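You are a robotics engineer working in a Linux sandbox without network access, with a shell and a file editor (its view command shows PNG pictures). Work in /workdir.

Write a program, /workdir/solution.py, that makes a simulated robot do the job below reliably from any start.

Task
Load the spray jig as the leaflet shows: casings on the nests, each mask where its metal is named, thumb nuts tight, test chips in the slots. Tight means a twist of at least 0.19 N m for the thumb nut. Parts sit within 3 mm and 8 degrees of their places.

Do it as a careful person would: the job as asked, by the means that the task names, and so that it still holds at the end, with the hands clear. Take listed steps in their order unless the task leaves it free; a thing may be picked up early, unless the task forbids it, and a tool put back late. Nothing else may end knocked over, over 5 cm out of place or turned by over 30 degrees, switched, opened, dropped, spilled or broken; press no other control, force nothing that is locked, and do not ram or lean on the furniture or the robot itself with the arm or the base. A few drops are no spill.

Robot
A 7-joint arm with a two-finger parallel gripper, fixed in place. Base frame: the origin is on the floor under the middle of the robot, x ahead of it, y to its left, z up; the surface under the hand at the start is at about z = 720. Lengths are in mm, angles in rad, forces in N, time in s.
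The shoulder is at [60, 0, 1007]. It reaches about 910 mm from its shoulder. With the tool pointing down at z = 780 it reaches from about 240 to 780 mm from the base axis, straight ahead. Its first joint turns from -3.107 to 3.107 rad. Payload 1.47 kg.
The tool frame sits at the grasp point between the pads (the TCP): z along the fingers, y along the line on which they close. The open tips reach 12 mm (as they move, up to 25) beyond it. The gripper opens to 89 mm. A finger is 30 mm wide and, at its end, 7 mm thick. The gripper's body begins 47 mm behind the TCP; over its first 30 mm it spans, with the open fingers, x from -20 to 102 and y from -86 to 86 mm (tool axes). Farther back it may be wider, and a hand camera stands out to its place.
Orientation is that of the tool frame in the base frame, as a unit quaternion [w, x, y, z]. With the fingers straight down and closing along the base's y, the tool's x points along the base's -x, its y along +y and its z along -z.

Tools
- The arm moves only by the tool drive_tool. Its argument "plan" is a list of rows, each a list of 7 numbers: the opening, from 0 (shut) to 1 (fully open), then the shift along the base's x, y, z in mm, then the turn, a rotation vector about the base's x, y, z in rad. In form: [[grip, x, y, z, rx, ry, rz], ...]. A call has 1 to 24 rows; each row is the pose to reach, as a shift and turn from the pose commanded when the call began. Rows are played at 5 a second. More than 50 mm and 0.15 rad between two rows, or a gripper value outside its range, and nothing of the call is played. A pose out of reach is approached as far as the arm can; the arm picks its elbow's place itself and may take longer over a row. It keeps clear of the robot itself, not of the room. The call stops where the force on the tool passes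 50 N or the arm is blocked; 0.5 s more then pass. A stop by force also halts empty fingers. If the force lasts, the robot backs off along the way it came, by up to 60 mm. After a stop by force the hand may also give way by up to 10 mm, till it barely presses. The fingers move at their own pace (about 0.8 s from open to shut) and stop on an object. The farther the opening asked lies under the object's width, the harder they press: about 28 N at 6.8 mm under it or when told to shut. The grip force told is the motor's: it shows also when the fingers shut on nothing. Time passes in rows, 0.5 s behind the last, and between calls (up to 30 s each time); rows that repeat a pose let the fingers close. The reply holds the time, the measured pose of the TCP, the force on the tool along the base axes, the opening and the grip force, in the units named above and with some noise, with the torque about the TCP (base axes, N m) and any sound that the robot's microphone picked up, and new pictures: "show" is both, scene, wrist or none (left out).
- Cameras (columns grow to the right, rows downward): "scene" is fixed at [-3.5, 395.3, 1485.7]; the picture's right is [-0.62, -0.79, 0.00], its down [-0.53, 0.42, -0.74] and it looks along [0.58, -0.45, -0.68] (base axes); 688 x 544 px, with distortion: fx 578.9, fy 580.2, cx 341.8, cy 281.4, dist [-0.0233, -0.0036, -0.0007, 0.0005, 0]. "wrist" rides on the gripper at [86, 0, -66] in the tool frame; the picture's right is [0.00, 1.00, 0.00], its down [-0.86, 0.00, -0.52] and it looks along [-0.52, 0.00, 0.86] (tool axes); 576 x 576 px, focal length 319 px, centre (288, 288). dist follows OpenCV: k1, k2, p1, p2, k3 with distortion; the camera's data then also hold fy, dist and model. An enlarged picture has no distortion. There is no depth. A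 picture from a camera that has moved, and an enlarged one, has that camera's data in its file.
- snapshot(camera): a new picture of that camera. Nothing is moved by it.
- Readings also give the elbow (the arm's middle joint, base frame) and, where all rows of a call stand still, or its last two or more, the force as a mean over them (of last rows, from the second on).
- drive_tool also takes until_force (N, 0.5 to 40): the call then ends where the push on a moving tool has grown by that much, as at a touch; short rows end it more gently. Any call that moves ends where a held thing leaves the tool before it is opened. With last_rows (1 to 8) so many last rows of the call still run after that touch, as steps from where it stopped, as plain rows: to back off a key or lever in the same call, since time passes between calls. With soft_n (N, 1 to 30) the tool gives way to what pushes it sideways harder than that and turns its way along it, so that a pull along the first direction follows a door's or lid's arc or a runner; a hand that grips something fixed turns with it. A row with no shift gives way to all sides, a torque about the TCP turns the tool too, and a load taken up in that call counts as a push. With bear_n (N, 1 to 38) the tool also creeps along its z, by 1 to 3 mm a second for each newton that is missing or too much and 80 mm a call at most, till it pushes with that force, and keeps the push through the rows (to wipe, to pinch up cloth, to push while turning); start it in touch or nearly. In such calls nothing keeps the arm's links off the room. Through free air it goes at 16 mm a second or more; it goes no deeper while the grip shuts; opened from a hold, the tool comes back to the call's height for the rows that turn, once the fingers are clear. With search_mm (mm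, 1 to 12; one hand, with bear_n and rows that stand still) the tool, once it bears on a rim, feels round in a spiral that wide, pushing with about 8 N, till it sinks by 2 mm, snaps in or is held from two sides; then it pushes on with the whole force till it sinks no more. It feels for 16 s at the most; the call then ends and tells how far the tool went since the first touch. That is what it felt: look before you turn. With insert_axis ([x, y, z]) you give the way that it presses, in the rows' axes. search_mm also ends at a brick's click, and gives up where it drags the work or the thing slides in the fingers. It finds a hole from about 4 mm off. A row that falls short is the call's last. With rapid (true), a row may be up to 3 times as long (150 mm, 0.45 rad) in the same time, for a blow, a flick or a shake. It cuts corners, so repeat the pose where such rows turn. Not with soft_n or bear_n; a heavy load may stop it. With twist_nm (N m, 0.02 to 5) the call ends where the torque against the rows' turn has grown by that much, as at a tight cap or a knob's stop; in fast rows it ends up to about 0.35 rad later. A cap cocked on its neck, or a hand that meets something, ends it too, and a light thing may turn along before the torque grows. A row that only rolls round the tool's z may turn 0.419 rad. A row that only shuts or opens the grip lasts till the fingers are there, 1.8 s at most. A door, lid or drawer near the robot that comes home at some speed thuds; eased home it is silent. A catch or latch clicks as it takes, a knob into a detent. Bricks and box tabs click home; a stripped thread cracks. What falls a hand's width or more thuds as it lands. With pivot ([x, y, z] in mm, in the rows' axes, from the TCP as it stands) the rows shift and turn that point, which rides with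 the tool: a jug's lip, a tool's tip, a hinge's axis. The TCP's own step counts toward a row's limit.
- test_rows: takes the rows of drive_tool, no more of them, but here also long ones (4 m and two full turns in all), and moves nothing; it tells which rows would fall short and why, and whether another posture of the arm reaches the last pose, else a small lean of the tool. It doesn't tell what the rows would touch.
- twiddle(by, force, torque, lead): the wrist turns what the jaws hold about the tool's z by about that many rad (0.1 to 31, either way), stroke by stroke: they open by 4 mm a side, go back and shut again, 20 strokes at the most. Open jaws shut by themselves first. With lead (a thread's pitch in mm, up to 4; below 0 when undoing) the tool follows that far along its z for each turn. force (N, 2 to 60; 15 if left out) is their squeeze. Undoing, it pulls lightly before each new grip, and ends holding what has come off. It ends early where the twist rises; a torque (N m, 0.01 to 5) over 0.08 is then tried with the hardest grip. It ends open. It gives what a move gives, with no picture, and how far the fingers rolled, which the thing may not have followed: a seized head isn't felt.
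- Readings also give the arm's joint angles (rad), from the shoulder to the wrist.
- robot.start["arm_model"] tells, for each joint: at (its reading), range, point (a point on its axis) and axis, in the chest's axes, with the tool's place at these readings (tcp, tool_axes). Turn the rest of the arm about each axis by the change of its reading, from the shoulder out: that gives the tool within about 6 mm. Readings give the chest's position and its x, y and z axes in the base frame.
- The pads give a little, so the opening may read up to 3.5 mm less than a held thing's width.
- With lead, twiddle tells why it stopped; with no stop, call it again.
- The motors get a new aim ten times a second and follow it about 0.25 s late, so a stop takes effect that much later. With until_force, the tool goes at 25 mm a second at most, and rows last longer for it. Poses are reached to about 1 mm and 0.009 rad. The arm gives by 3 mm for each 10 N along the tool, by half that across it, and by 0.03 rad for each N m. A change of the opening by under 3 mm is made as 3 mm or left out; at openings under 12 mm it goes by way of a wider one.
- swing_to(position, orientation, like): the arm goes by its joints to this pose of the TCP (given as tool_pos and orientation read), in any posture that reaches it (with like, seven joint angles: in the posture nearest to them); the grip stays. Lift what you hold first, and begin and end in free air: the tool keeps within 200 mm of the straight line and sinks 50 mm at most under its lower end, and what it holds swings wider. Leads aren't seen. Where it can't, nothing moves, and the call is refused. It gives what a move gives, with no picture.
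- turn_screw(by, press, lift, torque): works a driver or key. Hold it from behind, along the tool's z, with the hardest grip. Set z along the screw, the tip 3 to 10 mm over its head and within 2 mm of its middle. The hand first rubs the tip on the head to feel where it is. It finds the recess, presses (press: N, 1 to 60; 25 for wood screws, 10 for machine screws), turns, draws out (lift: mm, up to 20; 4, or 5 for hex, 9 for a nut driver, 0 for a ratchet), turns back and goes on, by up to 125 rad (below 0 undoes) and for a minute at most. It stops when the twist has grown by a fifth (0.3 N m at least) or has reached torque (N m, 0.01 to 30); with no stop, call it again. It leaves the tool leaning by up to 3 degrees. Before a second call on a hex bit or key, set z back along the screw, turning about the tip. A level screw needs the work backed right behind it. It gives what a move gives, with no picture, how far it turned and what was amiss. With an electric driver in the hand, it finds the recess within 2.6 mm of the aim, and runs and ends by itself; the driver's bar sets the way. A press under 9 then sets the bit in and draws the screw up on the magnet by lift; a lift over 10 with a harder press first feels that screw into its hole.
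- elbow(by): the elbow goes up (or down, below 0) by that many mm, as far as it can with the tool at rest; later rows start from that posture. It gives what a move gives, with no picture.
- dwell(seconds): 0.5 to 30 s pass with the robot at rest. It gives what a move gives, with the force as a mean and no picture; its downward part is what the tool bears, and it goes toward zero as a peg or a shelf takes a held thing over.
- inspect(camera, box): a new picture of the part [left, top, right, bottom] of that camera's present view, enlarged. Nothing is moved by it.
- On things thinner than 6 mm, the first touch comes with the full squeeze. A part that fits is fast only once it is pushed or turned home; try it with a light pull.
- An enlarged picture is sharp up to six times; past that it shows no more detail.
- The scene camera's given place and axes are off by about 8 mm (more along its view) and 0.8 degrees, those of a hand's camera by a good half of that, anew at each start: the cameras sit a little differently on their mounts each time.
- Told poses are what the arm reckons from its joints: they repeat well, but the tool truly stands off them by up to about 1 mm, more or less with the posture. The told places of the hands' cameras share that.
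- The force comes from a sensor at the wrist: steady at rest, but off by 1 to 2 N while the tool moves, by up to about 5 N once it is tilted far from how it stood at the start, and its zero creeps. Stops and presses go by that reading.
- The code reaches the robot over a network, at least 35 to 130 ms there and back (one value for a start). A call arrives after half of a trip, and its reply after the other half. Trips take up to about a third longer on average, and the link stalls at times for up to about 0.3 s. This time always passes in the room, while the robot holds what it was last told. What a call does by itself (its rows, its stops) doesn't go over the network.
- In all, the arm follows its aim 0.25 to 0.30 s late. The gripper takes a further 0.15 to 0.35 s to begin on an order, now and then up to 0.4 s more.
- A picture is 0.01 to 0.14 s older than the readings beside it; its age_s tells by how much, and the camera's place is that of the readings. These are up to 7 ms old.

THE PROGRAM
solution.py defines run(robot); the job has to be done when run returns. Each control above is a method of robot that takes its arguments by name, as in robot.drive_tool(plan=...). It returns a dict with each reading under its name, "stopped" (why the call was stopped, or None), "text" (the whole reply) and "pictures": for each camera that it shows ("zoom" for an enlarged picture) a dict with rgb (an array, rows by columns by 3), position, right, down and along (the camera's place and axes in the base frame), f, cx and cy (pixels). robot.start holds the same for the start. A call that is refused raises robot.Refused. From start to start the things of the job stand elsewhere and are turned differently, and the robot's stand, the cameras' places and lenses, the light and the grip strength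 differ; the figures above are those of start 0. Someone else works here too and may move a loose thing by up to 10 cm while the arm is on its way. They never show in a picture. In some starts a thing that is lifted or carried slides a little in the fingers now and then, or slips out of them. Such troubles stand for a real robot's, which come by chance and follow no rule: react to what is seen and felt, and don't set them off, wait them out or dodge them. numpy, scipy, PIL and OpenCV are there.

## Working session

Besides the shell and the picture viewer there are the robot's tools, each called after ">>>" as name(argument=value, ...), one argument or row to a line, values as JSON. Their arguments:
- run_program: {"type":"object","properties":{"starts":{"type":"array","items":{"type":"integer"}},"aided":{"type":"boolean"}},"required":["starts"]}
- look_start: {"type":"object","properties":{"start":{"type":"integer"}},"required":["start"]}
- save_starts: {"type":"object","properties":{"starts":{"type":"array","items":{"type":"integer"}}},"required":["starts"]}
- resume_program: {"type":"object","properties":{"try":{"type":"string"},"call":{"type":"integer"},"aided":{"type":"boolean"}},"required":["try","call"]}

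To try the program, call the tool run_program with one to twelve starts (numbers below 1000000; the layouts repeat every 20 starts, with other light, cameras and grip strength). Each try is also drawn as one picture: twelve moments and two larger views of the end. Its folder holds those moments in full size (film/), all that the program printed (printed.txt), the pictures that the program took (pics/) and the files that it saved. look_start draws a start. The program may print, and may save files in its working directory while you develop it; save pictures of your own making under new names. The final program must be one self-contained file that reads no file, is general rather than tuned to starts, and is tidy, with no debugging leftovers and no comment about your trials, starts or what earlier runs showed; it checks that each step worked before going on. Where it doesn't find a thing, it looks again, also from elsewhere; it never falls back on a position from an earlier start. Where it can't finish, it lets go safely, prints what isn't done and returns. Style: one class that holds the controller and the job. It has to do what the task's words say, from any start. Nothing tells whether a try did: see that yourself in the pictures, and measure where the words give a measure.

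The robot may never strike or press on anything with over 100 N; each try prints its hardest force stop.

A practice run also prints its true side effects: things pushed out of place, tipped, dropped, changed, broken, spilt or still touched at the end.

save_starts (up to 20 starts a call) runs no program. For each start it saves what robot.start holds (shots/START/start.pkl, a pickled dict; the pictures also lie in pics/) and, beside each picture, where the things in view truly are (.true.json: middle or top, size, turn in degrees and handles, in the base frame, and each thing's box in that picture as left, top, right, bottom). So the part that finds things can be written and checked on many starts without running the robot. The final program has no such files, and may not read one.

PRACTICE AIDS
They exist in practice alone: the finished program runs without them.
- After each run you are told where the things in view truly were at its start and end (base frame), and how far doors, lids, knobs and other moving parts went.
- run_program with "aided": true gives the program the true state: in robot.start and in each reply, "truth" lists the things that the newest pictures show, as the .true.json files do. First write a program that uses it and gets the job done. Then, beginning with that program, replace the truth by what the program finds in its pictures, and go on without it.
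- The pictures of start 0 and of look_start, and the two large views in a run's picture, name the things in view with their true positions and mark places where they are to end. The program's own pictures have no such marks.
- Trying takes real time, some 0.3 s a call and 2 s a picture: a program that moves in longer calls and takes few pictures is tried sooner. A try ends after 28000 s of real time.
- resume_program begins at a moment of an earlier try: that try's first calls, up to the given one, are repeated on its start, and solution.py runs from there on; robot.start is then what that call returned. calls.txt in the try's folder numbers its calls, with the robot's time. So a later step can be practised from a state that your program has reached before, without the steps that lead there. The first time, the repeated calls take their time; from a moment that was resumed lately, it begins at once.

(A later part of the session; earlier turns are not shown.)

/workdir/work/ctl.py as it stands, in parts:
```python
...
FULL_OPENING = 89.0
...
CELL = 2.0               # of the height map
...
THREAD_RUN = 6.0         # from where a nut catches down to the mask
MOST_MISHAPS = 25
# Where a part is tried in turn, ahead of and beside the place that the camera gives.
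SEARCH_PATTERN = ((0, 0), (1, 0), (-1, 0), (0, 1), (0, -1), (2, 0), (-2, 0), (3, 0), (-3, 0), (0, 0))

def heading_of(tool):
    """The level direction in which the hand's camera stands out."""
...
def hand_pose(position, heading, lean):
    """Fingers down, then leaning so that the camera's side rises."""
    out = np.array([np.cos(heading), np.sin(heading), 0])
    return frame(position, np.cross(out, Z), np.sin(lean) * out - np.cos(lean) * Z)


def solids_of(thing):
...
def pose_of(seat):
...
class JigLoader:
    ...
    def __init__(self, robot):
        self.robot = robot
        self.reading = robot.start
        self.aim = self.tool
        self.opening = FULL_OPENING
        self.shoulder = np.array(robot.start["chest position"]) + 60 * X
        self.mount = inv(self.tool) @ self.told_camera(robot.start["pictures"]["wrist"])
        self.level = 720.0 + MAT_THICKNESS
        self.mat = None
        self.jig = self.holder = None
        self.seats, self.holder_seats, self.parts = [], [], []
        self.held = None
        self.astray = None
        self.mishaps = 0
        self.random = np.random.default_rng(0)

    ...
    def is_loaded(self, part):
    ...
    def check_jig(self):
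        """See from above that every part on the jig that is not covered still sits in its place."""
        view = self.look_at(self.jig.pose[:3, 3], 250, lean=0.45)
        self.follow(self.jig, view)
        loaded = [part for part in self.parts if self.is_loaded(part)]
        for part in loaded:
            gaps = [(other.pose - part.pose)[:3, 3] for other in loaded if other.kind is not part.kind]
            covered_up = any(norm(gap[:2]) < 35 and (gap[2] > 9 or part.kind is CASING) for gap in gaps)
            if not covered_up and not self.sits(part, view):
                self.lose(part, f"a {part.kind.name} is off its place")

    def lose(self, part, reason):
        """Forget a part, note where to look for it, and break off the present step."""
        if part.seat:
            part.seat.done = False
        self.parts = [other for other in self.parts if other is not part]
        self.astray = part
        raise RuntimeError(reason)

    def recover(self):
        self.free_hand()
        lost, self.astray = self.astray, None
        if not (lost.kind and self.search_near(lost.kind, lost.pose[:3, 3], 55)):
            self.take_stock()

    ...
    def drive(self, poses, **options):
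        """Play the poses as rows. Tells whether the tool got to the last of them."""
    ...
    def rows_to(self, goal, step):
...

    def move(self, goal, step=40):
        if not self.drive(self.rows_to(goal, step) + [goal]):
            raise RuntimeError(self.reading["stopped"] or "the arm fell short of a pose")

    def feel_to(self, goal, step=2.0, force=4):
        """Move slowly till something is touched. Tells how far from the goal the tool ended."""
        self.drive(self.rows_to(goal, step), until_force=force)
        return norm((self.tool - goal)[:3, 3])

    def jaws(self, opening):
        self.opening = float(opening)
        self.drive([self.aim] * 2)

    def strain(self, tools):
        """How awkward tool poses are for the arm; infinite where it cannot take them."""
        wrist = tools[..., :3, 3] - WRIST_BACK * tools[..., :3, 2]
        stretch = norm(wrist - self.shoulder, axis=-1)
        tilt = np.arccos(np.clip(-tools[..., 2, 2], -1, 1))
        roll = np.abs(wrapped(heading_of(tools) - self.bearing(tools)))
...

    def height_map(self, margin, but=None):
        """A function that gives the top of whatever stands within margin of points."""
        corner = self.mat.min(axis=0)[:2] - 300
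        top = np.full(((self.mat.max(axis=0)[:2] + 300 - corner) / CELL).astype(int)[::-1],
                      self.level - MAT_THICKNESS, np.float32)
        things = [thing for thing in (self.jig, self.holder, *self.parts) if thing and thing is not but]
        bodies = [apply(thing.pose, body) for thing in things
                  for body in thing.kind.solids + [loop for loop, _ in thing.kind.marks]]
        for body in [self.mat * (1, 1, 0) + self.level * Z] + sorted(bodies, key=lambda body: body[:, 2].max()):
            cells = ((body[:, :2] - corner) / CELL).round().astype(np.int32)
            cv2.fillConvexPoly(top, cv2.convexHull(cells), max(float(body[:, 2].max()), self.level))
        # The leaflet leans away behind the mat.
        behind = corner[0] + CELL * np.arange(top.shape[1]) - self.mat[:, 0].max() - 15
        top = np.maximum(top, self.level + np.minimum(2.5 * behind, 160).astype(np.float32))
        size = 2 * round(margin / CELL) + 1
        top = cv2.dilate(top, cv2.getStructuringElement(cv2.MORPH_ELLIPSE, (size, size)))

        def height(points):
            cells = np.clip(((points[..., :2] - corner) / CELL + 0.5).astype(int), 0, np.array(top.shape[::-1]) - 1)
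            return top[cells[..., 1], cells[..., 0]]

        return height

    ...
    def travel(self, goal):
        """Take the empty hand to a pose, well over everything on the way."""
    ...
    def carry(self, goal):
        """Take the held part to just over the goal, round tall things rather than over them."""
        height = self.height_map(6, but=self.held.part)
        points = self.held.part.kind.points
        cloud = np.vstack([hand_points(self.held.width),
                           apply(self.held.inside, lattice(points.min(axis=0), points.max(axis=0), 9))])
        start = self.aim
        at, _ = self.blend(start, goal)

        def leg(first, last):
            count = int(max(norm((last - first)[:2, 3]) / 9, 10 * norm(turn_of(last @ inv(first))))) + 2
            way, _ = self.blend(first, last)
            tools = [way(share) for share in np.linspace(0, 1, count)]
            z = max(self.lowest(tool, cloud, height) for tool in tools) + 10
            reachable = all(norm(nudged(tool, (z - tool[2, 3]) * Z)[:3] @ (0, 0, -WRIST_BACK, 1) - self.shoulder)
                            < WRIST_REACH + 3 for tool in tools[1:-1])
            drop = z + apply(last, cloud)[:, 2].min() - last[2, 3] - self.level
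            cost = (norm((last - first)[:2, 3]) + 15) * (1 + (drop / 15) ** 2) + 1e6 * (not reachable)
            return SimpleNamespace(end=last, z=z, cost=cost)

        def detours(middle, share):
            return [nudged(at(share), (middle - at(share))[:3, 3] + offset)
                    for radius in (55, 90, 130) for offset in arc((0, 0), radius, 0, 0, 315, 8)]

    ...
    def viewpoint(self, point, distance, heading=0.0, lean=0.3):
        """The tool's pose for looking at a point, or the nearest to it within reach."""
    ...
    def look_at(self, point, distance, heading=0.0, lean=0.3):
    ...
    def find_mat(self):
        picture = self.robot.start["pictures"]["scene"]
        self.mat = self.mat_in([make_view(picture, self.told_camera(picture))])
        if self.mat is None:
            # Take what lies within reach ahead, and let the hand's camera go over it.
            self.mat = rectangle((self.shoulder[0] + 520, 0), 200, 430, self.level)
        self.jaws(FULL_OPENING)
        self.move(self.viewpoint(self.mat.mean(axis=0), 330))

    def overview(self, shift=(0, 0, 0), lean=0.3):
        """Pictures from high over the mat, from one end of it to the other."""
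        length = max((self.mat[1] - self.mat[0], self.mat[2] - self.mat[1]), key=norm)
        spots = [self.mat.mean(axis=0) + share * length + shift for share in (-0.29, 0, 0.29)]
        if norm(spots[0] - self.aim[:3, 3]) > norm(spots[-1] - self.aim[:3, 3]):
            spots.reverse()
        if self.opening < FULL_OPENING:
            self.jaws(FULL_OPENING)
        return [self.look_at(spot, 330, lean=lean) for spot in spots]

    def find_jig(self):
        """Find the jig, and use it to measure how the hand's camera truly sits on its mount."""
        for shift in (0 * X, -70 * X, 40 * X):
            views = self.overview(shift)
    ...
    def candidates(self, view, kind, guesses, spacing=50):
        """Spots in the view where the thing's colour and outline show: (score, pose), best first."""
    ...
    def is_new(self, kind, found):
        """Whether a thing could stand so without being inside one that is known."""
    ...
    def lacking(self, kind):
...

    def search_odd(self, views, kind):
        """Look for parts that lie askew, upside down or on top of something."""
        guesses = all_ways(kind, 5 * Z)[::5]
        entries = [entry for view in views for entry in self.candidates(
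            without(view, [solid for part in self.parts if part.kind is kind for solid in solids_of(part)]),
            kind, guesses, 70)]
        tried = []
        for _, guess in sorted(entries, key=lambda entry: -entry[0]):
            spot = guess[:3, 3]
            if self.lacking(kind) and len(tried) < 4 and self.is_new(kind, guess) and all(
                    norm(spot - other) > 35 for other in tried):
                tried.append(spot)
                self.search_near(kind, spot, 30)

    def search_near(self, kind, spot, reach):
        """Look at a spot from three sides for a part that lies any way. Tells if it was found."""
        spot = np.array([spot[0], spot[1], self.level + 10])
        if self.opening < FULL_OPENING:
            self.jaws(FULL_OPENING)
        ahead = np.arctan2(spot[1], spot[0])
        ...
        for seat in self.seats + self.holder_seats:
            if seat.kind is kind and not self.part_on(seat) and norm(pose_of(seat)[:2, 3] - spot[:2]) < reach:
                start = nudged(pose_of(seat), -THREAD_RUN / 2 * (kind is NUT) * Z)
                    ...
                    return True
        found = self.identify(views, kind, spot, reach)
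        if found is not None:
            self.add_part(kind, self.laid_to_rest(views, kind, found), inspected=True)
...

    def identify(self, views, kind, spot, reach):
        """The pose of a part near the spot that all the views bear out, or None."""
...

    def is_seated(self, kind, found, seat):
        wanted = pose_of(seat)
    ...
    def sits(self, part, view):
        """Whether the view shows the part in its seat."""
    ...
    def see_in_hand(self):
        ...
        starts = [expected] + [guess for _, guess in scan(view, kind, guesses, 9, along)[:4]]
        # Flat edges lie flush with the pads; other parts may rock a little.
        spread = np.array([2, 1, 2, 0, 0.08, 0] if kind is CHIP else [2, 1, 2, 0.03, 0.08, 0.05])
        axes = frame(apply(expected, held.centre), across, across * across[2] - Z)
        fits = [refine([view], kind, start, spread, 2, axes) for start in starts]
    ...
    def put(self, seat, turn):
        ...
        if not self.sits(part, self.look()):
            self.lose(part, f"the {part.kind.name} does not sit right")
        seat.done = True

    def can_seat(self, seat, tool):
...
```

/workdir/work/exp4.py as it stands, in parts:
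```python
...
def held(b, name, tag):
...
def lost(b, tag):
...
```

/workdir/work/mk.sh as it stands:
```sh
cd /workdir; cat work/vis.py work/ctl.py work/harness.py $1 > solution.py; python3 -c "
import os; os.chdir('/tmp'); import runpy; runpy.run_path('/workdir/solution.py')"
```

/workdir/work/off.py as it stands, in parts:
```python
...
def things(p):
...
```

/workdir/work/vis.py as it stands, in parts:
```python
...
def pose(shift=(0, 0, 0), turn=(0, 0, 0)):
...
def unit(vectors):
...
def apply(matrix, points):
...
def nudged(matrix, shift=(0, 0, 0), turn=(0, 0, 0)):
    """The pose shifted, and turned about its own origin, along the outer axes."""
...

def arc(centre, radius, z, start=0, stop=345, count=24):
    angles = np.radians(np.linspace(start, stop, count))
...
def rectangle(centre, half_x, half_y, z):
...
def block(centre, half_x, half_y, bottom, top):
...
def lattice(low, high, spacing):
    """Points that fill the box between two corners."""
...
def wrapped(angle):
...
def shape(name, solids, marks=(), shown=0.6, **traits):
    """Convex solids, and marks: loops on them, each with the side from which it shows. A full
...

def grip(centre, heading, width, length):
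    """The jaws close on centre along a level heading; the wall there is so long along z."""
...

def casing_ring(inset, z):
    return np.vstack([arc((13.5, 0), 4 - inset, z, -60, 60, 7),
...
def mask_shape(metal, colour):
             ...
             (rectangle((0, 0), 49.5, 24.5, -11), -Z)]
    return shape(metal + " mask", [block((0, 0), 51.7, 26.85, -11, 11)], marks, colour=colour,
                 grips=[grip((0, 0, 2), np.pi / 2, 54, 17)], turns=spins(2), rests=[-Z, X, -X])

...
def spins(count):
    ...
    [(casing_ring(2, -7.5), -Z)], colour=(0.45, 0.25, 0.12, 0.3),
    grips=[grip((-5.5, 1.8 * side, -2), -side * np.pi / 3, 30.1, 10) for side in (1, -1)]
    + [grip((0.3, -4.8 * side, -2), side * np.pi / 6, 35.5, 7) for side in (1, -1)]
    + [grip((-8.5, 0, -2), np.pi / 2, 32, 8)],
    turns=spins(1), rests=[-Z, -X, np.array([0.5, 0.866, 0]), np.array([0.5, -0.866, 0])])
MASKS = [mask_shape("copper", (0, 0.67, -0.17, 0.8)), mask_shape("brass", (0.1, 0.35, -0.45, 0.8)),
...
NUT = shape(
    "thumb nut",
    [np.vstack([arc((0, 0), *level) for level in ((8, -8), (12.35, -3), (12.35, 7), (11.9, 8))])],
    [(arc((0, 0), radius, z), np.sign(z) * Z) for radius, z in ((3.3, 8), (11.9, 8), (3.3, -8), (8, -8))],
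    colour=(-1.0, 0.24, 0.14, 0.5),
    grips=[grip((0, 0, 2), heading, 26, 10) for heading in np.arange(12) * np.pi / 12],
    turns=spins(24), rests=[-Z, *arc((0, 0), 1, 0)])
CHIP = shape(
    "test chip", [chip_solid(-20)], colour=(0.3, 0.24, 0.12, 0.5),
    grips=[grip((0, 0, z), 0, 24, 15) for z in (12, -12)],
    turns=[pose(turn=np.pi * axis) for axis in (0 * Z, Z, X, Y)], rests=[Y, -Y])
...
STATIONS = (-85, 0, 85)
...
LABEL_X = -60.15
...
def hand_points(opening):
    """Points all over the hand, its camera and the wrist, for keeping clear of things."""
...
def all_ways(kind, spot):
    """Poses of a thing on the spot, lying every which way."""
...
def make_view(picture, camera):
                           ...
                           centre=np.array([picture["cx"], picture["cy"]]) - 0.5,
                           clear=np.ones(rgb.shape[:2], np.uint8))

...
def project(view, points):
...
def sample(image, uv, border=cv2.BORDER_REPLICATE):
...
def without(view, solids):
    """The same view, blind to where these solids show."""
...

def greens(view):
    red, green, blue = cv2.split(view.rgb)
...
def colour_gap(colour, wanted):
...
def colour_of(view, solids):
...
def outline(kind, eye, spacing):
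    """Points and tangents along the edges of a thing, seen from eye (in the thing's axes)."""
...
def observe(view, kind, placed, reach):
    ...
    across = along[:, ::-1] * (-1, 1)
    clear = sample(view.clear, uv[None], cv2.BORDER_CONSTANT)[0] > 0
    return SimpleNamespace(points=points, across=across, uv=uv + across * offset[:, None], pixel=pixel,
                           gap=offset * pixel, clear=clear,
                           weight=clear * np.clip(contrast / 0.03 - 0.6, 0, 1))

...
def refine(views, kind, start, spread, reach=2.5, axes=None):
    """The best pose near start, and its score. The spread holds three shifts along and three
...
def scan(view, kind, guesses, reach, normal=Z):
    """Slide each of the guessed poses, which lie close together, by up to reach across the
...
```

```bash
cd /workdir && grep -n "Trying\|plan \|identify\|search_near\|push_clear\|sound" runs/021_start14/log.txt | head -64 | cut -c1-215
```

```text
5:44/25 plan casing [654.9 219.8 735.2   0.    0.  171.6] -> [602.6 -20.  749.7   0.    0.  179.7] w 30.1 cost -0.47 in [-3.9 -4.3 19.6] head/lean [(0.38, -0.0), (0.52, -0.0)]
14:82/48 plan casing [585.4 220.5 735.2   0.    0.  175.3] -> [ 601.8 -104.6  749.9    0.     0.   179.7] w 30.1 cost -0.46 in [-3.9 -4.3 19.6] head/lean [(0.44, -0.0), (0.52, -0.0)]
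18:## Trying again: the casing slipped out of the fingers
21:113/69 identify casing [545. 181. 738.] [546.4 186.  735.5  -0.5  -2.7 177.6] [1. 1. 1. 1. 1. 1. 1. 1.]
23:113/69 search_near casing True (array([546.4, 186. , 735.2,  -0. ,  -0. , 177.5]), False)
28:120/71 plan casing [546.4 186.  735.2  -0.   -0.  177.5] -> [ 602.1 -104.4  749.8    0.     0.   179.7] w 30.1 cost -0.59 in [-3.9 -4.3 19.6] head/lean [(0.48, -0.0), (0.52, 0.0)]
32:## Trying again: the casing slipped out of the fingers
35:153/92 identify casing [546. -56. 738.] [543.4 -19.5 738.8 -21.   12.8 173.2] [1.   1.   1.   1.   0.99 0.99 0.98 0.98]
37:153/92 search_near casing True (array([543.4, -19.5, 738.8, -21. ,  12.8, 173.2]), False)
42:159/94 plan casing [543.4 -19.5 738.8 -21.   12.8 173.2] -> [ 602.2 -104.5  749.4    0.     0.   179.7] w 32 cost 2.73 in [-2.7  0.  24.6] head/lean [(-0.03, -0.0), (-0.0, -0.24)]
51:187/114 plan casing [726.  219.4 735.2   0.    0.   -9.8] -> [659.3 -20.3 749.7   0.    0.   -0.5] w 30.1 cost -0.34 in [-2.   4.3 19.9] head/lean [(0.35, 0.08), (0.52, 0.08)]
60:214/135 plan casing [656.4 289.9 735.2   0.    0.    2.7] -> [ 657.9 -104.8  749.9    0.     0.    -0.4] w 30.1 cost -0.55 in [ 3.9  4.3 19.6] head/lean [(0.57, -0.0), (0.52, -0.0)]
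67:## Trying again: the arm fell short of a pose
85:## Trying again: the thumb nut did not screw down
88:361/201 search_near casing True (array([ 657.8, -104.8,  750.7,    0.3,   -1.5,    0.1]), True)
96:362/203 plan casing [ 585.   290.4  735.2    0.     0.  -175.5] -> [ 601.8 -189.7  749.5    0.     0.   179.7] w 30.1 cost -0.41 in [-3.9 -4.3 19.6] head/lean [(0.6, -0.0), (0.52, -0.0)]
100:## Trying again: the casing slipped out of the fingers
103:398/224 identify casing [546.  18. 738.] [572.9 -11.6 734.   83.4 -21.5  92.6] [0.83 0.83 0.83 0.81 0.81 0.79 0.78 0.78]
105:398/224 search_near casing True (array([572.9, -11.6, 734. ,  83.4, -21.5,  92.6]), False)
114:426/231 push_clear [523.9 -61.4 734.2  83.4 -21.5  92.6] [ 550.4  -34.5  767.2 -180.     0.1   44.9]
115:## Trying again: the casing had to be pushed clear to be gripped
118:443/240 identify casing [524. -61. 738.] [575.3 -15.1 726.1 -98.2 -29.2  93.8] [0.79 0.79 0.77 0.76 0.75 0.75 0.75 0.75]
120:443/240 search_near casing True (array([575.3, -15.1, 726.1, -98.2, -29.2,  93.8]), False)
129:469/247 push_clear [574.5 -16.5 727.3 -98.2 -29.2  93.8] [ 590.6   21.1  766.3 -179.9   -0.1   67.3]
130:## Trying again: the casing had to be pushed clear to be gripped
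133:487/256 identify casing [575. -17. 738.] None [0.87 0.87 0.87 0.87 0.86 0.86 0.86 0.86]
134:487/256 search_near casing False False
144:513/266 plan casing [ 549.3   93.2  735.2    0.     0.  -179.5] -> [ 601.7 -190.   749.6    0.     0.   179.8] w 32 cost -0.40 in [-8.5  0.  19.5] head/lean [(0.01, -0.0), (-0.0, -0.0)]
153:541/288 plan casing [726.4 290.5 735.2   0.    0.    7.8] -> [ 658.1 -190.   749.6    0.     0.    -0.5] w 32 cost 0.37 in [-3.3  0.  20.9] head/lean [(0.14, 0.16), (-0.01, 0.16)]
170:576/313 plan copper mask [ 665.3 -317.7  738.7    0.     0.     0.7] -> [ 630.1 -189.7  748.6    0.     0.    -0.3] w 54 cost -1.07 in [ 0.   0.  15.9] head/lean [(0.01, -0.0), (-0.01, -0.0)]
179:603/334 plan brass mask [ 664.9 -402.6  738.7    0.     0.     1.7] -> [631.5 -19.9 748.6   0.    0.   -0.3] w 54 cost -0.51 in [-0.3  0.  18.9] head/lean [(0.03, 0.16), (-0.0, 0.16)]
188:636/358 plan steel mask [ 664.2 -487.7  738.7    0.     0.    -2.2] -> [ 630.1 -104.9  748.8    0.     0.    -0.4] w 54 cost 0.54 in [-3.9  0.  21.7] head/lean [(-0.04, 0.48), (-0.01, 0.48)]
192:## Trying again: the steel mask slipped out of the fingers
195:672/380 identify steel mask [ 669. -144.  738.] [ 671.5 -150.6  760.3   24.1   -5.1  176.8] [0.99 0.99 0.99 0.99 0.99 0.99 0.99 0.77]
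197:672/380 search_near steel mask True (array([ 671.5, -150.6,  760.3,   24.1,   -5.1,  176.8]), False)
206:694/387 push_clear [ 672.1 -144.3  762.    24.1   -5.1  176.8] [ 671.7 -190.5  785.1 -179.9    0.1   -0.5]
207:## Trying again: the steel mask had to be pushed clear to be gripped
210:710/396 identify steel mask [ 672. -144.  738.] [ 671.3 -150.4  760.3  -24.1    4.9   -3.2] [0.99 0.99 0.99 0.99 0.98 0.98 0.98 0.55]
212:710/396 search_near steel mask True (array([ 671.3, -150.4,  760.3,  -24.1,    4.9,   -3.2]), False)
221:733/403 push_clear [ 663.1 -132.   763.   -24.1    4.9   -3.2] [ 686.8 -189.5  788.4  179.9   -0.3   22. ]
222:## Trying again: the steel mask had to be pushed clear to be gripped
225:749/412 identify steel mask [ 663. -132.  738.] [ 669.2 -150.4  760.3   24.2   -5.   177. ] [0.98 0.98 0.98 0.98 0.98 0.98 0.98 0.98]
227:749/412 search_near steel mask True (array([ 669.2, -150.4,  760.3,   24.2,   -5. ,  177. ]), False)
236:770/419 push_clear [ 669.3 -144.8  761.7   24.2   -5.   177. ] [ 669.  -191.2  784.8  179.8   -0.1   -0.5]
237:## Trying again: the steel mask had to be pushed clear to be gripped
240:785/428 identify steel mask [ 669. -145.  738.] [ 668.7 -150.4  760.2   24.    -4.7  176.5] [0.99 0.99 0.99 0.99 0.99 0.99 0.99 0.66]
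242:785/428 search_near steel mask True (array([ 668.7, -150.4,  760.2,   24. ,   -4.7,  176.5]), False)
251:808/435 push_clear [ 661.1 -133.1  761.3   24.    -4.7  176.5] [ 685.3 -190.7  784.9 -179.9    0.1   22.4]
252:## Trying again: the steel mask had to be pushed clear to be gripped
255:824/444 identify steel mask [ 661. -133.  738.] [ 667.  -150.4  760.4  -24.2    4.7   -3. ] [0.98 0.98 0.98 0.98 0.98 0.98 0.98 0.72]
257:824/444 search_near steel mask True (array([ 667. , -150.4,  760.4,  -24.2,    4.7,   -3. ]), False)
266:845/451 push_clear [ 666.7 -144.7  761.8  -24.2    4.7   -3. ] [ 666.6 -190.5  785.3 -179.9    0.    -0.2]
267:## Trying again: the steel mask had to be pushed clear to be gripped
270:860/460 identify steel mask [ 667. -145.  738.] [ 667.2 -150.5  760.4   24.1   -4.6  177.2] [0.99 0.99 0.99 0.99 0.99 0.99 0.99 0.55]
272:860/460 search_near steel mask True (array([ 667.2, -150.5,  760.4,   24.1,   -4.6,  177.2]), False)
281:882/467 push_clear [ 660.  -133.1  761.9   24.1   -4.6  177.2] [ 683.5 -190.7  785.3  179.9   -0.1   22.3]
282:## Trying again: the steel mask had to be pushed clear to be gripped
285:898/476 identify steel mask [ 660. -133.  738.] [ 665.9 -150.2  760.2  -24.2    4.5   -2.8] [0.97 0.97 0.97 0.97 0.97 0.97 0.97 0.97]
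287:898/476 search_near steel mask True (array([ 665.9, -150.2,  760.2,  -24.2,    4.5,   -2.8]), False)
296:919/483 push_clear [ 666.1 -145.1  762.1  -24.2    4.5   -2.8] [ 665.3 -190.   785.5  179.9   -0.2   -0.6]
297:## Trying again: the steel mask had to be pushed clear to be gripped
300:934/492 identify steel mask [ 666. -145.  738.] [ 665.6 -150.6  760.2  -24.3    4.3   -3.5] [0.97 0.97 0.97 0.97 0.97 0.97 0.97 0.54]
302:934/492 search_near steel mask True (array([ 665.6, -150.6,  760.2,  -24.3,    4.3,   -3.5]), False)
311:956/499 push_clear [ 654.  -140.4  760.4  -24.3    4.3   -3.5] [ 704.9 -191.   784.9 -179.9    0.2   44.7]
```

```bash
cd /workdir && ls runs/021_start14/pics | tail -5; cat work/show.py; python3 work/show.py 021_start14 3 376r 378r 380r; sed -n '188,194p' runs/021_start14/log.txt | cut -c1-200; sed -n '358,374p' runs/021_start14/calls.txt
```

```text
709_wrist.png
711_wrist.json
711_wrist.png
713_wrist.json
713_wrist.png
from off import *
import os
KINDS={k.name:k for k in (CASING,*MASKS,NUT,CHIP,HOLDER,JIG)}
def loadrun(d):
    meta,fits=pickle.load(open(f'{d}/meta.pkl','rb'))
    fs=sorted(glob.glob(d+'/pics/*.png'),key=lambda f:int(os.path.basename(f).split('_')[0]))[2:]
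    for m,f in zip(meta,fs[-len(meta):]): m['file']=f
    return {m['n']:m for m in meta},fits
def getview(d,m):
    rgb=cv2.imread(m['file'])[:,:,::-1]
    v=make_view(dict(rgb=rgb,f=m['f'],cx=m['centre'][0]+.5,cy=m['centre'][1]+.5),m['camera']); v.tool=m['tool']
    return without(v,[apply(m['tool'],s) for s in hand_solids(m['opening']-2)])
if __name__=='__main__':
    d='runs/'+sys.argv[1]; M,F=loadrun(d); ims=[]
    for a in sys.argv[3:]:
        raw=a.endswith('r'); n=int(a.rstrip('r')); n=max(k for k in M if k<=n); v=getview(d,M[n]); best={}
        for name,st,T,sc,ns in F:
            key=(name,tuple((T[:2,3]/25).round()))
            if n in ns and sc>best.get(key,(0,))[0]: best[key]=(sc,T)
        im=draw(v,[] if raw else [(KINDS[k[0]],T) for k,(sc,T) in best.items()]).copy(); cv2.putText(im,str(n),(5,20),0,0.7,(255,255,0),2); ims.append(im)
    c=int(sys.argv[2]); out(ims,c,min(576,1920//c))
636/358 plan steel mask [ 664.2 -487.7  738.7    0.     0.    -2.2] -> [ 630.1 -104.9  748.8    0.     0.    -0.4] w 54 cost 0.54 in [-3.9  0.  21.7] head/lean [(-0.04, 0.48), (-0.01, 0.48)]
642/362 see_again [ 0.94  0.77  0.    0.    0.   -0.12] [1. 1.]
649/367 pick op 54.0 22.7 err [-0.07  0.    0.39 -0.   -0.04  0.14]
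STOP [662.5, -144.3, 810.0] [0.2, -1.6, 1.0] stopped in row 11: the held thing left the tool; the commanded pose is now the measured one
## Trying again: the steel mask slipped out of the fingers
@ 371 recover
672/380 follow [ 0.4   0.16 -0.21  0.    0.    0.23] [0.87]
358 636.2 s snapshot
359 637.7 s drive_tool
360 641.1 s drive_tool
361 642.1 s drive_tool
362 642.2 s snapshot
363 643.3 s drive_tool
364 644.9 s drive_tool
365 646.1 s drive_tool
366 647.6 s drive_tool
367 649.2 s drive_tool
368 650.4 s drive_tool
369 652.1 s drive_tool
370 653.7 s drive_tool
371 656.6 s drive_tool
372 657.8 s drive_tool
373 658.9 s drive_tool
374 660.7 s drive_tool
```

View /workdir/work/v.png

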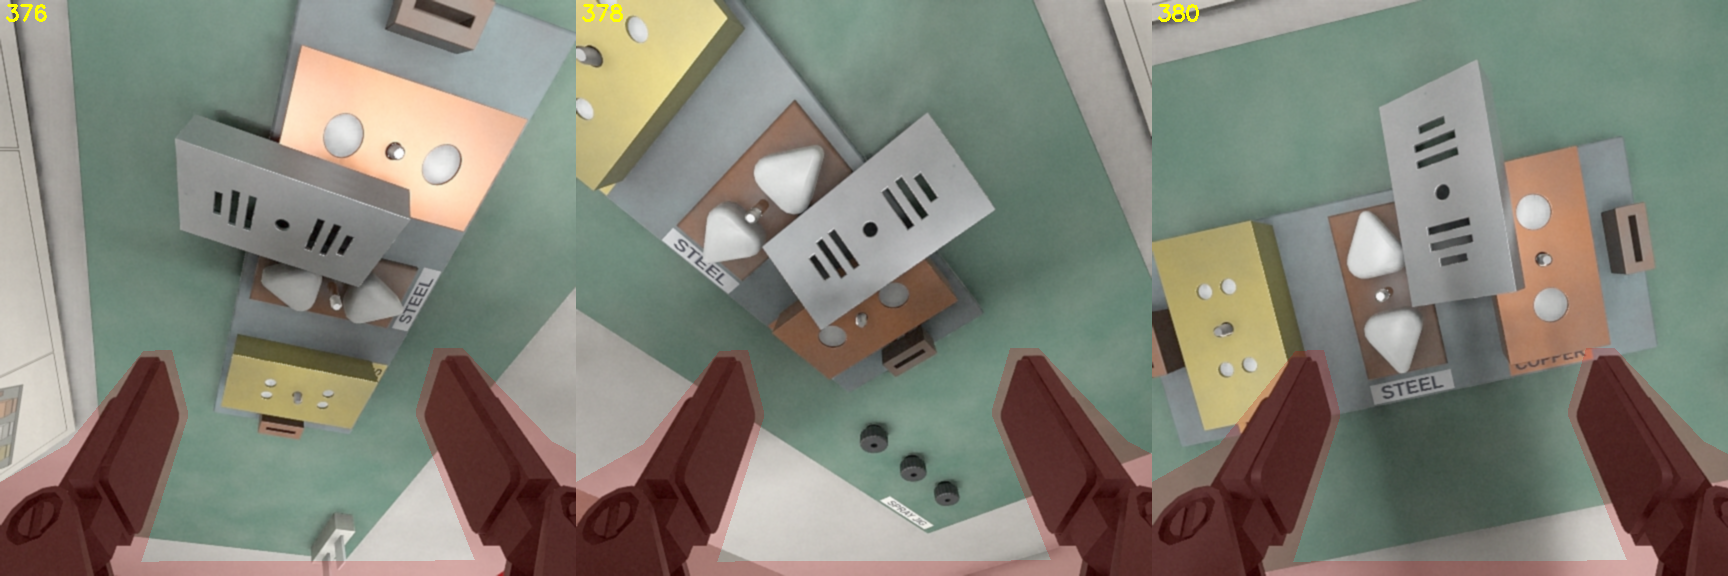

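```bash
cd /workdir && for s in 2 3 5 7 9 12 15; do echo -n "$s: "; awk '/plan /{printf " | %s",$3=="test"?"chip":substr($3,1,3)} /lower_in/{printf " %s",substr($3,1,1)}' runs/021_start$s/log.txt; echo; done; grep -l search_mm work/*.py; python3 work/show.py 021_start13 3 545 547 549 527 528; cp work/v.png work/v1.png;  python3 work/show.py 021_start14 3 220 222 224 236 238 240
```

```text
2:  | cas T | cas T | cas T | cas T | cas T | cas T | cop T | bra T | ste T | thu T | thu T | thu T | chip T | chip T
3:  | cas T | cas T | cas T | cas T | cas T | cas T | cop T | bra T | ste T | thu T | thu T | thu T | chip T | chip T
5:  | cas T | cas T | cas T | cas T | cas T | cas T | cop T | bra T | ste T | thu T | thu T | thu T | chip T | chip T
7:  | cas T | cas T | cas T | cas T | cas T | cas | cas | cas F | cas T | cop T | bra T | ste T | thu T | thu T | thu T | chip F T | chip F F T
9:  | cas T | cas | cas T | cas T | cas T | cas T | cas T | cop T | bra T | ste T | thu T | thu T | thu T | chip T | chip T
12:  | cas T | cas T | cas T | cas | cas T | cas | cas T | cas | cas T | cop T | bra T | ste T | thu T | thu T | thu T | chip T | chip T
15:  | cas T | cas T | cas T | cas T | cas T | cas T | cop T | bra T | ste T | thu T | thu T | thu T | chip F F T | chip T
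```

View /workdir/work/v1.png

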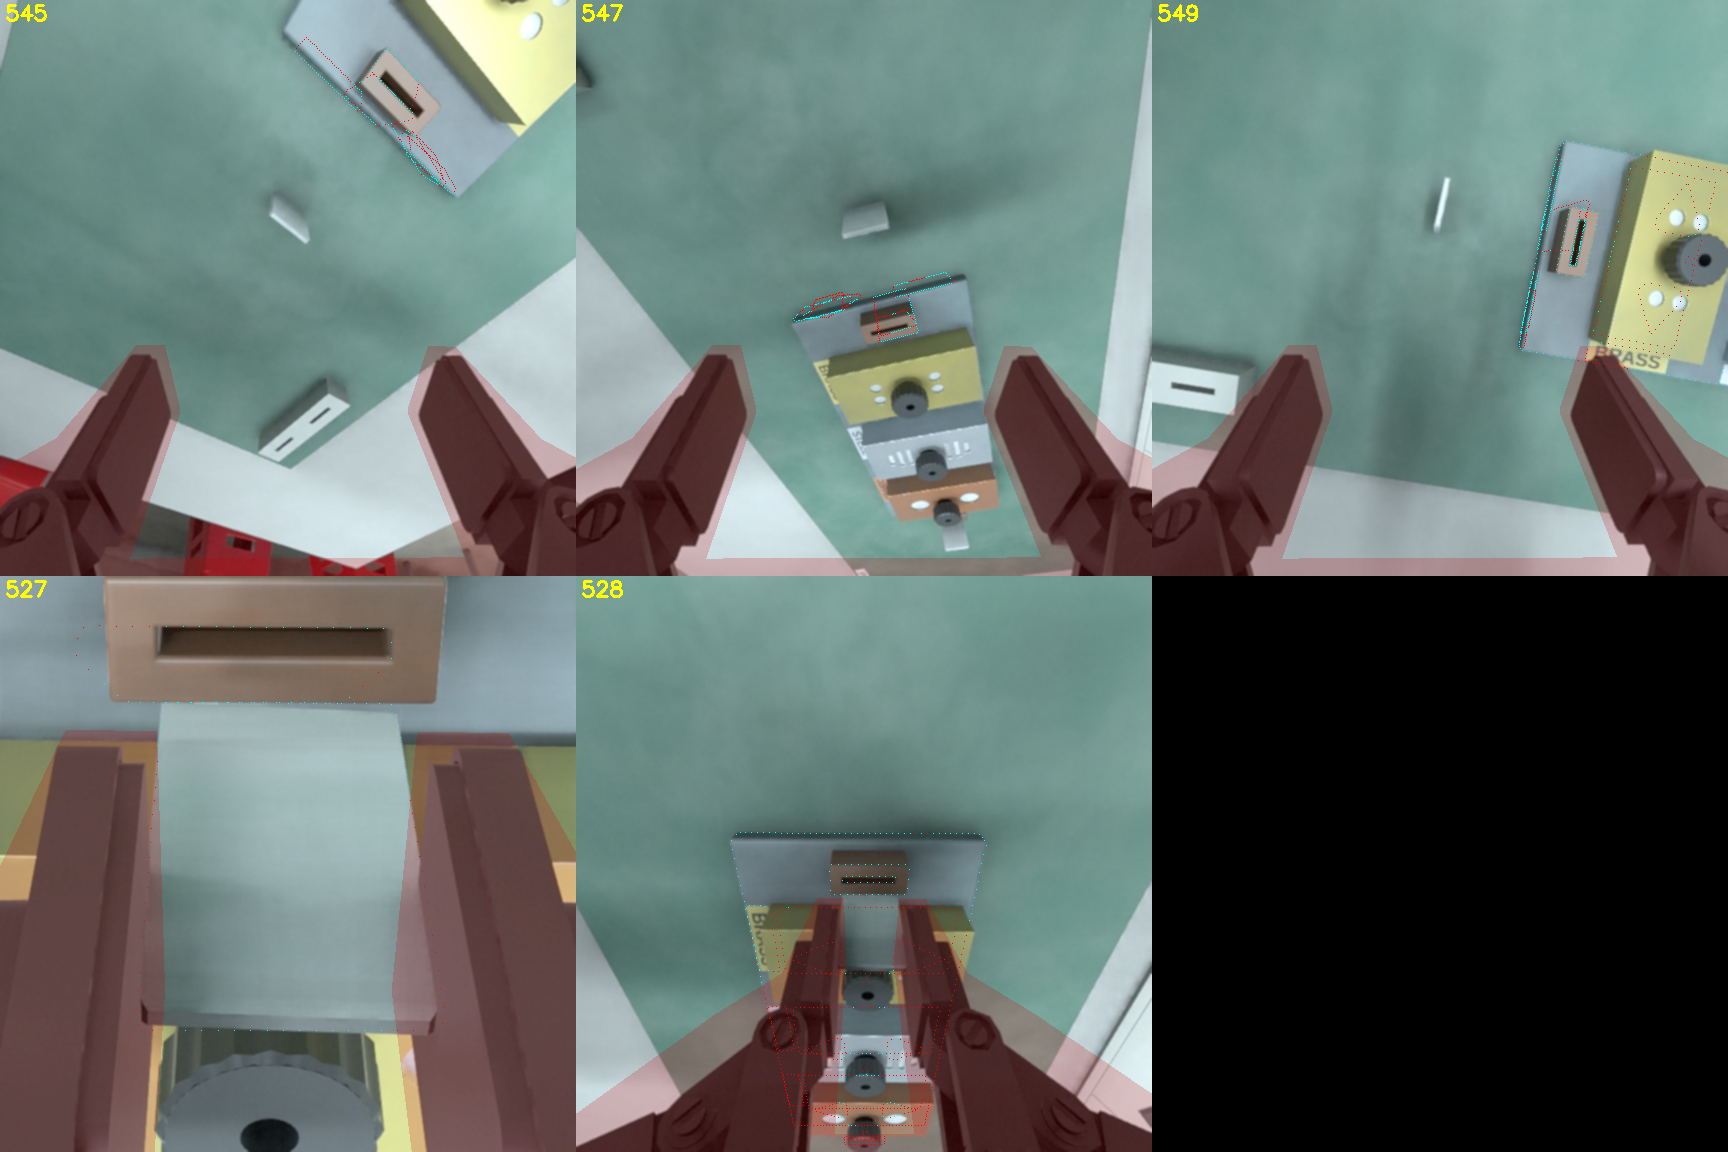

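View /workdir/work/v.png

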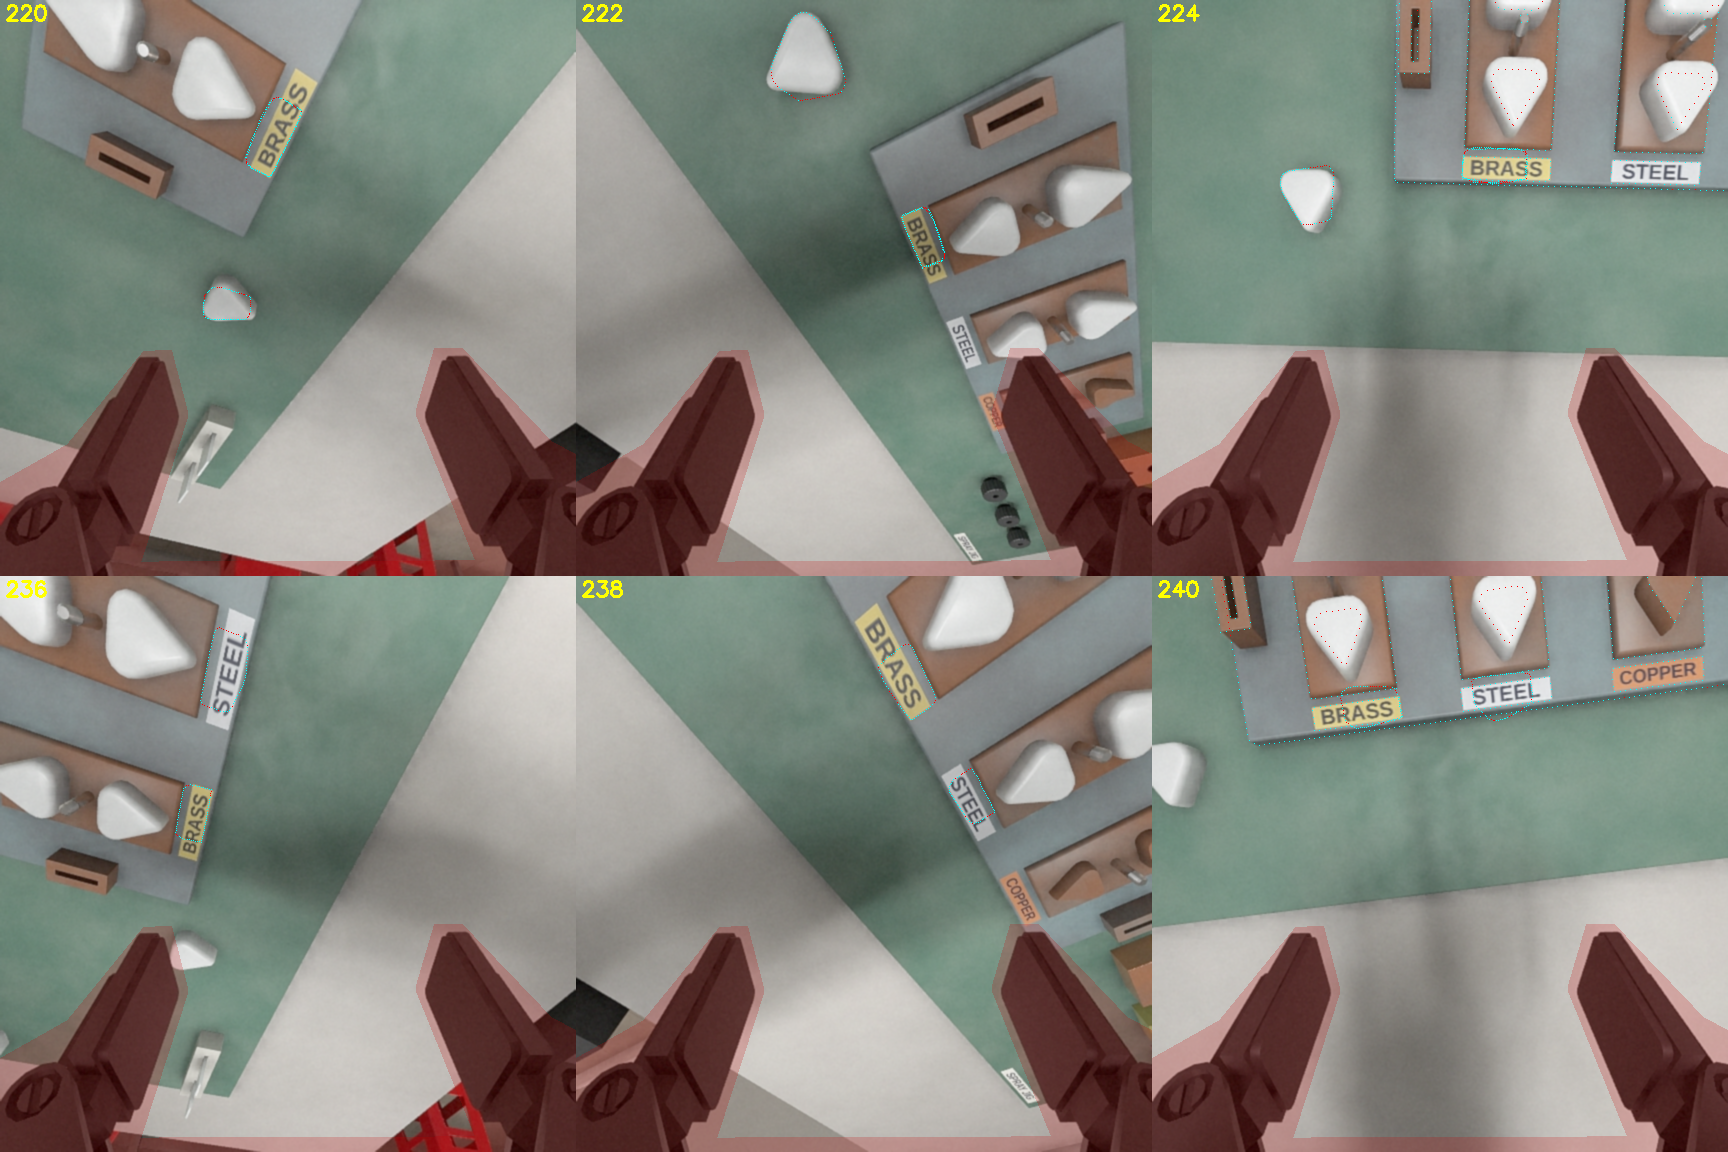

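```bash
cd /workdir && cp work/vis.py work/vis_021.py && cp work/ctl.py work/ctl_021.py && cat > work/ed.py <<'E'
class F:
    def __init__(s, p): s.p = p; s.t = open(p).read()
    def sub(s, a, b):
        assert s.t.count(a) == 1, (s.t.count(a), a); s.t = s.t.replace(a, b)
    def between(s, a, b, new):
        assert s.t.count(a) == 1, (s.t.count(a), a); i = s.t.index(a); j = s.t.index(b, i + len(a)); s.t = s.t[:i] + new + s.t[j:]
    def save(s): open(s.p, 'w').write(s.t)
E
python3 - <<'E'
import sys; sys.path.insert(0,'work')
from ed import F
v=F('work/vis.py')
v.between('def grip(centre','def casing_ring','''def grip(centre, axis, width, wall):
    """The jaws close on centre along the axis; the vector wall spans what the pads can hold."""
    return SimpleNamespace(centre=np.array(centre, float), axis=axis, width=width, length=norm(wall),
                           wall=centre + np.linspace(-0.5, 0.5, 21)[:, None] * wall)


''')
v.sub('''def arc(centre,''','''def towards(heading):
    return np.array([np.cos(heading), np.sin(heading), 0])


def arc(centre,''')
v.sub('''    return shape(metal + " mask", [block((0, 0), 51.7, 26.85, -11, 11)], marks, colour=colour,
                 grips=[grip((0, 0, 2), np.pi / 2, 54, 17)], turns=spins(2), rests=[-Z, X, -X])''',
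'''    grips = [grip((x, 0, 2), Y, 54, 17 * Z) for x in (0, -20, 20, -38, 38)]
    grips += [grip((x, y, 0), Z, 22, 15 * Y) for x in (0, -30, 30) for y in (-19, 19)]
    return shape(metal + " mask", [block((0, 0), 51.7, 26.85, -11, 11)], marks, colour=colour,
                 grips=grips, turns=spins(2), rests=[-Z, X, -X])''')
v.between('    grips=[grip((-5.5','    turns=spins(1)','''    grips=[grip((-5.5, 1.8 * side, -2), towards(-side * np.pi / 3), 30.1, 10 * Z) for side in (1, -1)]
    + [grip((0.3, -4.8 * side, -2), towards(side * np.pi / 6), 35.5, 7 * Z) for side in (1, -1)]
    + [grip((-8.5, 0, -2), Y, 32, 8 * Z)],
''')
v.sub("rests=[-Z, -X, np.array([0.5, 0.866, 0]), np.array([0.5, -0.866, 0])])","rests=[-Z, -X, towards(np.pi / 3), towards(-np.pi / 3)])")
v.sub("grip((0, 0, 2), heading, 26, 10)","grip((0, 0, 2), towards(heading), 26, 10 * Z)")
v.sub("grip((0, 0, z), 0, 24, 15)","grip((0, 0, z), X, 24, 15 * Z)")
v.sub('''                           clear=np.ones(rgb.shape[:2], np.uint8))''','''                           clear=np.ones(rgb.shape[:2], np.uint8), ground=None)''')
v.sub('''def greens(view):''','''def in_sight(view, points):
    """Which points (base frame) are neither under nor behind the view's ground, a height map."""
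    rays = points + unit(view.camera[:3, 3] - points) * np.arange(3, 50, 4)[:, None, None]
    return (rays[..., 2] > view.ground(rays)).all(axis=0)


def greens(view):''')
v.sub('''    clear = sample(view.clear, uv[None], cv2.BORDER_CONSTANT)[0] > 0
''','''    clear = sample(view.clear, uv[None], cv2.BORDER_CONSTANT)[0] > 0
    if view.ground:
        clear &= in_sight(view, apply(view.camera, seen))
''')
v.save()

c=F('work/ctl.py')
c.sub('''    out = np.array([np.cos(heading), np.sin(heading), 0])
''','''    out = towards(heading)
''')
c.between('        loaded = [part for part in self.parts if self.is_loaded(part)]\n','    def lose(','''        for part in filter(self.is_loaded, self.parts):
            points = apply(part.pose, part.kind.points)
            hidden = np.mean(self.height_map(2, but=part)(points) > points[:, 2].max())
            if hidden < 0.25 and not self.sits(part, view):
                self.lose(part, f"a {part.kind.name} is off its place")

''')
c.between('    def move(self, goal','    def feel_to','''    def move(self, goal, step=40):
        for _ in range(2):
            if self.drive(self.rows_to(goal, step) + [goal]):
                return
            if self.reading["stopped"]:
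                break
        raise RuntimeError(self.reading["stopped"] or "the arm fell short of a pose")

    def square_up(self):
        """With the hand high up, bring the arm into its plain posture, the elbow on top."""
        if abs(self.reading["joint angles"][2]) > 0.3:
            bearing = float(self.bearing(self.tool))
            like = [bearing, 0.2, 0, 1.7, 0, 1.3, float(wrapped(bearing - heading_of(self.tool)))]
            self.reading = self.robot.swing_to(
                position=self.reading["tool_pos"], orientation=self.reading["orientation"], like=like)
            self.aim = self.tool

''')
c.sub('''        """A function that gives the top of whatever stands within margin of points."""''','''        """A function that gives the top of whatever stands within margin of points. A margin
        below 0 shrinks things instead."""''')
c.sub('''        things = [thing for thing in (self.jig, self.holder, *self.parts) if thing and thing is not but]
        bodies = [apply(thing.pose, body) for thing in things
''','''        bodies = [apply(thing.pose, body) for thing in self.things() if thing is not but
''')
c.sub('''        size = 2 * round(margin / CELL) + 1
        top = cv2.dilate(top, cv2.getStructuringElement(cv2.MORPH_ELLIPSE, (size, size)))
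''','''        disc = cv2.getStructuringElement(cv2.MORPH_ELLIPSE, (2 * round(abs(margin) / CELL) + 1,) * 2)
        top = cv2.dilate(top, disc) if margin > 0 else cv2.erode(top, disc)
''')
c.sub('''    def height_map(self''','''    def things(self):
        return [thing for thing in (self.jig, self.holder, *self.parts) if thing]

    def height_map(self''')
# carry
c.sub('''        """Take the held part to just over the goal, round tall things rather than over them."""''','''        """Take the held part to just over the goal: low, and round things rather than over them."""''')
c.sub('''        cloud = np.vstack([hand_points(self.held.width),
                           apply(self.held.inside, lattice(points.min(axis=0), points.max(axis=0), 9))])
''','''        load = apply(self.held.inside, lattice(points.min(axis=0), points.max(axis=0), 9))
        cloud = np.vstack([hand_points(self.held.width), load])
''')
c.sub('''            cost = (norm((last - first)[:2, 3]) + 15) * (1 + (drop / 15) ** 2) + 1e6 * (not reachable)
''','''            clutter = np.mean([height(apply(tool, load)) > self.level + 5 for tool in tools])
            cost = (norm((last - first)[:2, 3]) + 15) * (1 + (drop / 15) ** 2 + 30 * clutter)
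            cost += 1e6 * (not reachable)
''')
c.sub("for radius in (55, 90, 130)","for radius in (55, 90, 130, 170)")
c.sub('''        self.move(self.viewpoint(self.mat.mean(axis=0), 330))
''','''        self.drive(self.rows_to(self.viewpoint(self.mat.mean(axis=0), 330), 40))
''')
c.sub('''        if self.opening < FULL_OPENING:
            self.jaws(FULL_OPENING)
        return [self.look_at(spot, 330, lean=lean) for spot in spots]
''','''        if self.opening < FULL_OPENING:
            self.jaws(FULL_OPENING)
        if abs(self.reading["joint angles"][2]) > 0.3:
            self.travel(self.viewpoint(self.mat.mean(axis=0), 330))
            self.square_up()
        return [self.look_at(spot, 330, lean=lean) for spot in spots]
''')
c.between('''        """With the hand high up, bring the arm''','''    def feel_to''','''        """With the hand high up, bring the arm into its plain posture, the elbow on top."""
        bearing = float(self.bearing(self.tool))
        like = [bearing, 0.2, 0, 1.7, 0, 1.3, float(wrapped(bearing - heading_of(self.tool)))]
        self.reading = self.robot.swing_to(
            position=self.reading["tool_pos"], orientation=self.reading["orientation"], like=like)
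        self.aim = self.tool

''')
# searching
c.between('    def search_odd(','    def search_near(','''    def among_known(self, view, kind):
        """The view for seeking one more part of a kind: blind to the others of that kind, to the
        labels, to the edges of all known things and to what these hide."""
        labels = [apply(self.jig.pose, rectangle((LABEL_X, y), 4, 23, 10.2)) for y in STATIONS]
        view = without(view, labels + [solid for part in self.parts if part.kind is kind
                                       for solid in solids_of(part)])
        view.ground = self.height_map(-2)
        for thing in self.things():
            points, _ = outline(thing.kind, apply(inv(thing.pose), view.camera[:3, 3]), 0.8)
            points = apply(thing.pose, points)
            for uv in np.clip(project(view, points[in_sight(view, points)]), -9, 4000):
                cv2.circle(view.clear, uv.round().astype(int).tolist(), 2, 0, -1)
        return view

    def search_odd(self, views, kind):
        """Look for parts that lie askew, upside down or on top of something."""
        guesses = all_ways(kind, 5 * Z)[::5]
        entries = [entry for view in views
                   for entry in self.candidates(self.among_known(view, kind), kind, guesses, 70)]
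        tried = []
        for _, guess in sorted(entries, key=lambda entry: -entry[0]):
            spot = guess[:3, 3]
            if self.lacking(kind) and len(tried) < 3 and self.is_new(kind, guess) and all(
                    norm(spot - other) > 45 for other in tried):
                tried.append(spot)
                self.search_near(kind, spot)

''')
c.sub("def search_near(self, kind, spot, reach):","def search_near(self, kind, spot):")
c.sub("self.search_near(lost.kind, lost.pose[:3, 3], 55)","self.search_near(lost.kind, lost.pose[:3, 3])")
c.sub("norm(pose_of(seat)[:2, 3] - spot[:2]) < reach:","norm(pose_of(seat)[:2, 3] - spot[:2]) < SEARCH_REACH:")
c.sub("        found = self.identify(views, kind, spot, reach)\n","        views = [self.among_known(view, kind) for view in views]\n        found = self.identify(views, kind, spot)\n")
c.sub("MOST_MISHAPS = 25\n","MOST_MISHAPS = 25\nSEARCH_REACH = 70.0      # how far round a spot a part is sought from close by\n")
c.between('    def identify(','    def is_seated(','''    def identify(self, views, kind, spot):
        """The pose of a part near the spot that all the views bear out, or None."""
        guesses, ground, trials = all_ways(kind, spot), views[0].ground, []
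        for view in views:
            for _, guess in scan(view, kind, guesses, SEARCH_REACH)[:40]:
                # Let it sink along the line of sight till it touches something.
                slides = np.arange(-80, 30, 1.5)[:, None] * unit((guess - view.camera)[:3, 3])
                points = apply(guess, kind.points) + slides[:, None]
                trial = nudged(guess, slides[np.argmax((points[..., 2] < ground(points)).any(axis=1))])
                trials.append((sum(scan(other, kind, [trial], 5)[0][0] for other in views), trial))
        fits = []
        for _, found in sorted(trials, key=lambda entry: -entry[0])[:16]:
            for span in (6, 2.5):
                found, score = refine(views, kind, found, (5, 5, 5, 0.3, 0.3, 0.3), span)
            points = apply(found, kind.points)
            colour = np.median([colour_of(view, [points]) for view in views], axis=0)
            sunk = (ground(points) - points[:, 2]).max() > 4
            if not sunk and self.is_new(kind, found) and colour_gap(colour, kind.colour) < 3:
                fits.append((score, found))
        score, found = max(fits, key=lambda entry: entry[0], default=(0, None))
        return found if score > 0.7 else None

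''')
c.sub('''        # Flat edges lie flush with the pads; other parts may rock a little.
        spread = np.array([2, 1, 2, 0, 0.08, 0] if kind is CHIP else [2, 1, 2, 0.03, 0.08, 0.05])
''','''        # A chip's long edges lie flush with the pads; other parts may rock a little.
        spread = np.array([2, 1, 2, 0 if kind is CHIP else 0.03, 0.08, 0.05])
''')
c.sub('''        self.held = None
        if part.kind is NUT and part.seat:
''','''        self.held, seat.done = None, part.kind is not NUT
        if part.kind is NUT and part.seat:
''')
c.sub('''does not sit right")
        seat.done = True
''','''does not sit right")
''')
c.save()
E
grep -n "towards\|np.cos(angle)" work/ctl.py
```

```text
27:    out = towards(heading)
818:            way = np.array([np.cos(angle), np.sin(angle), 0])
```

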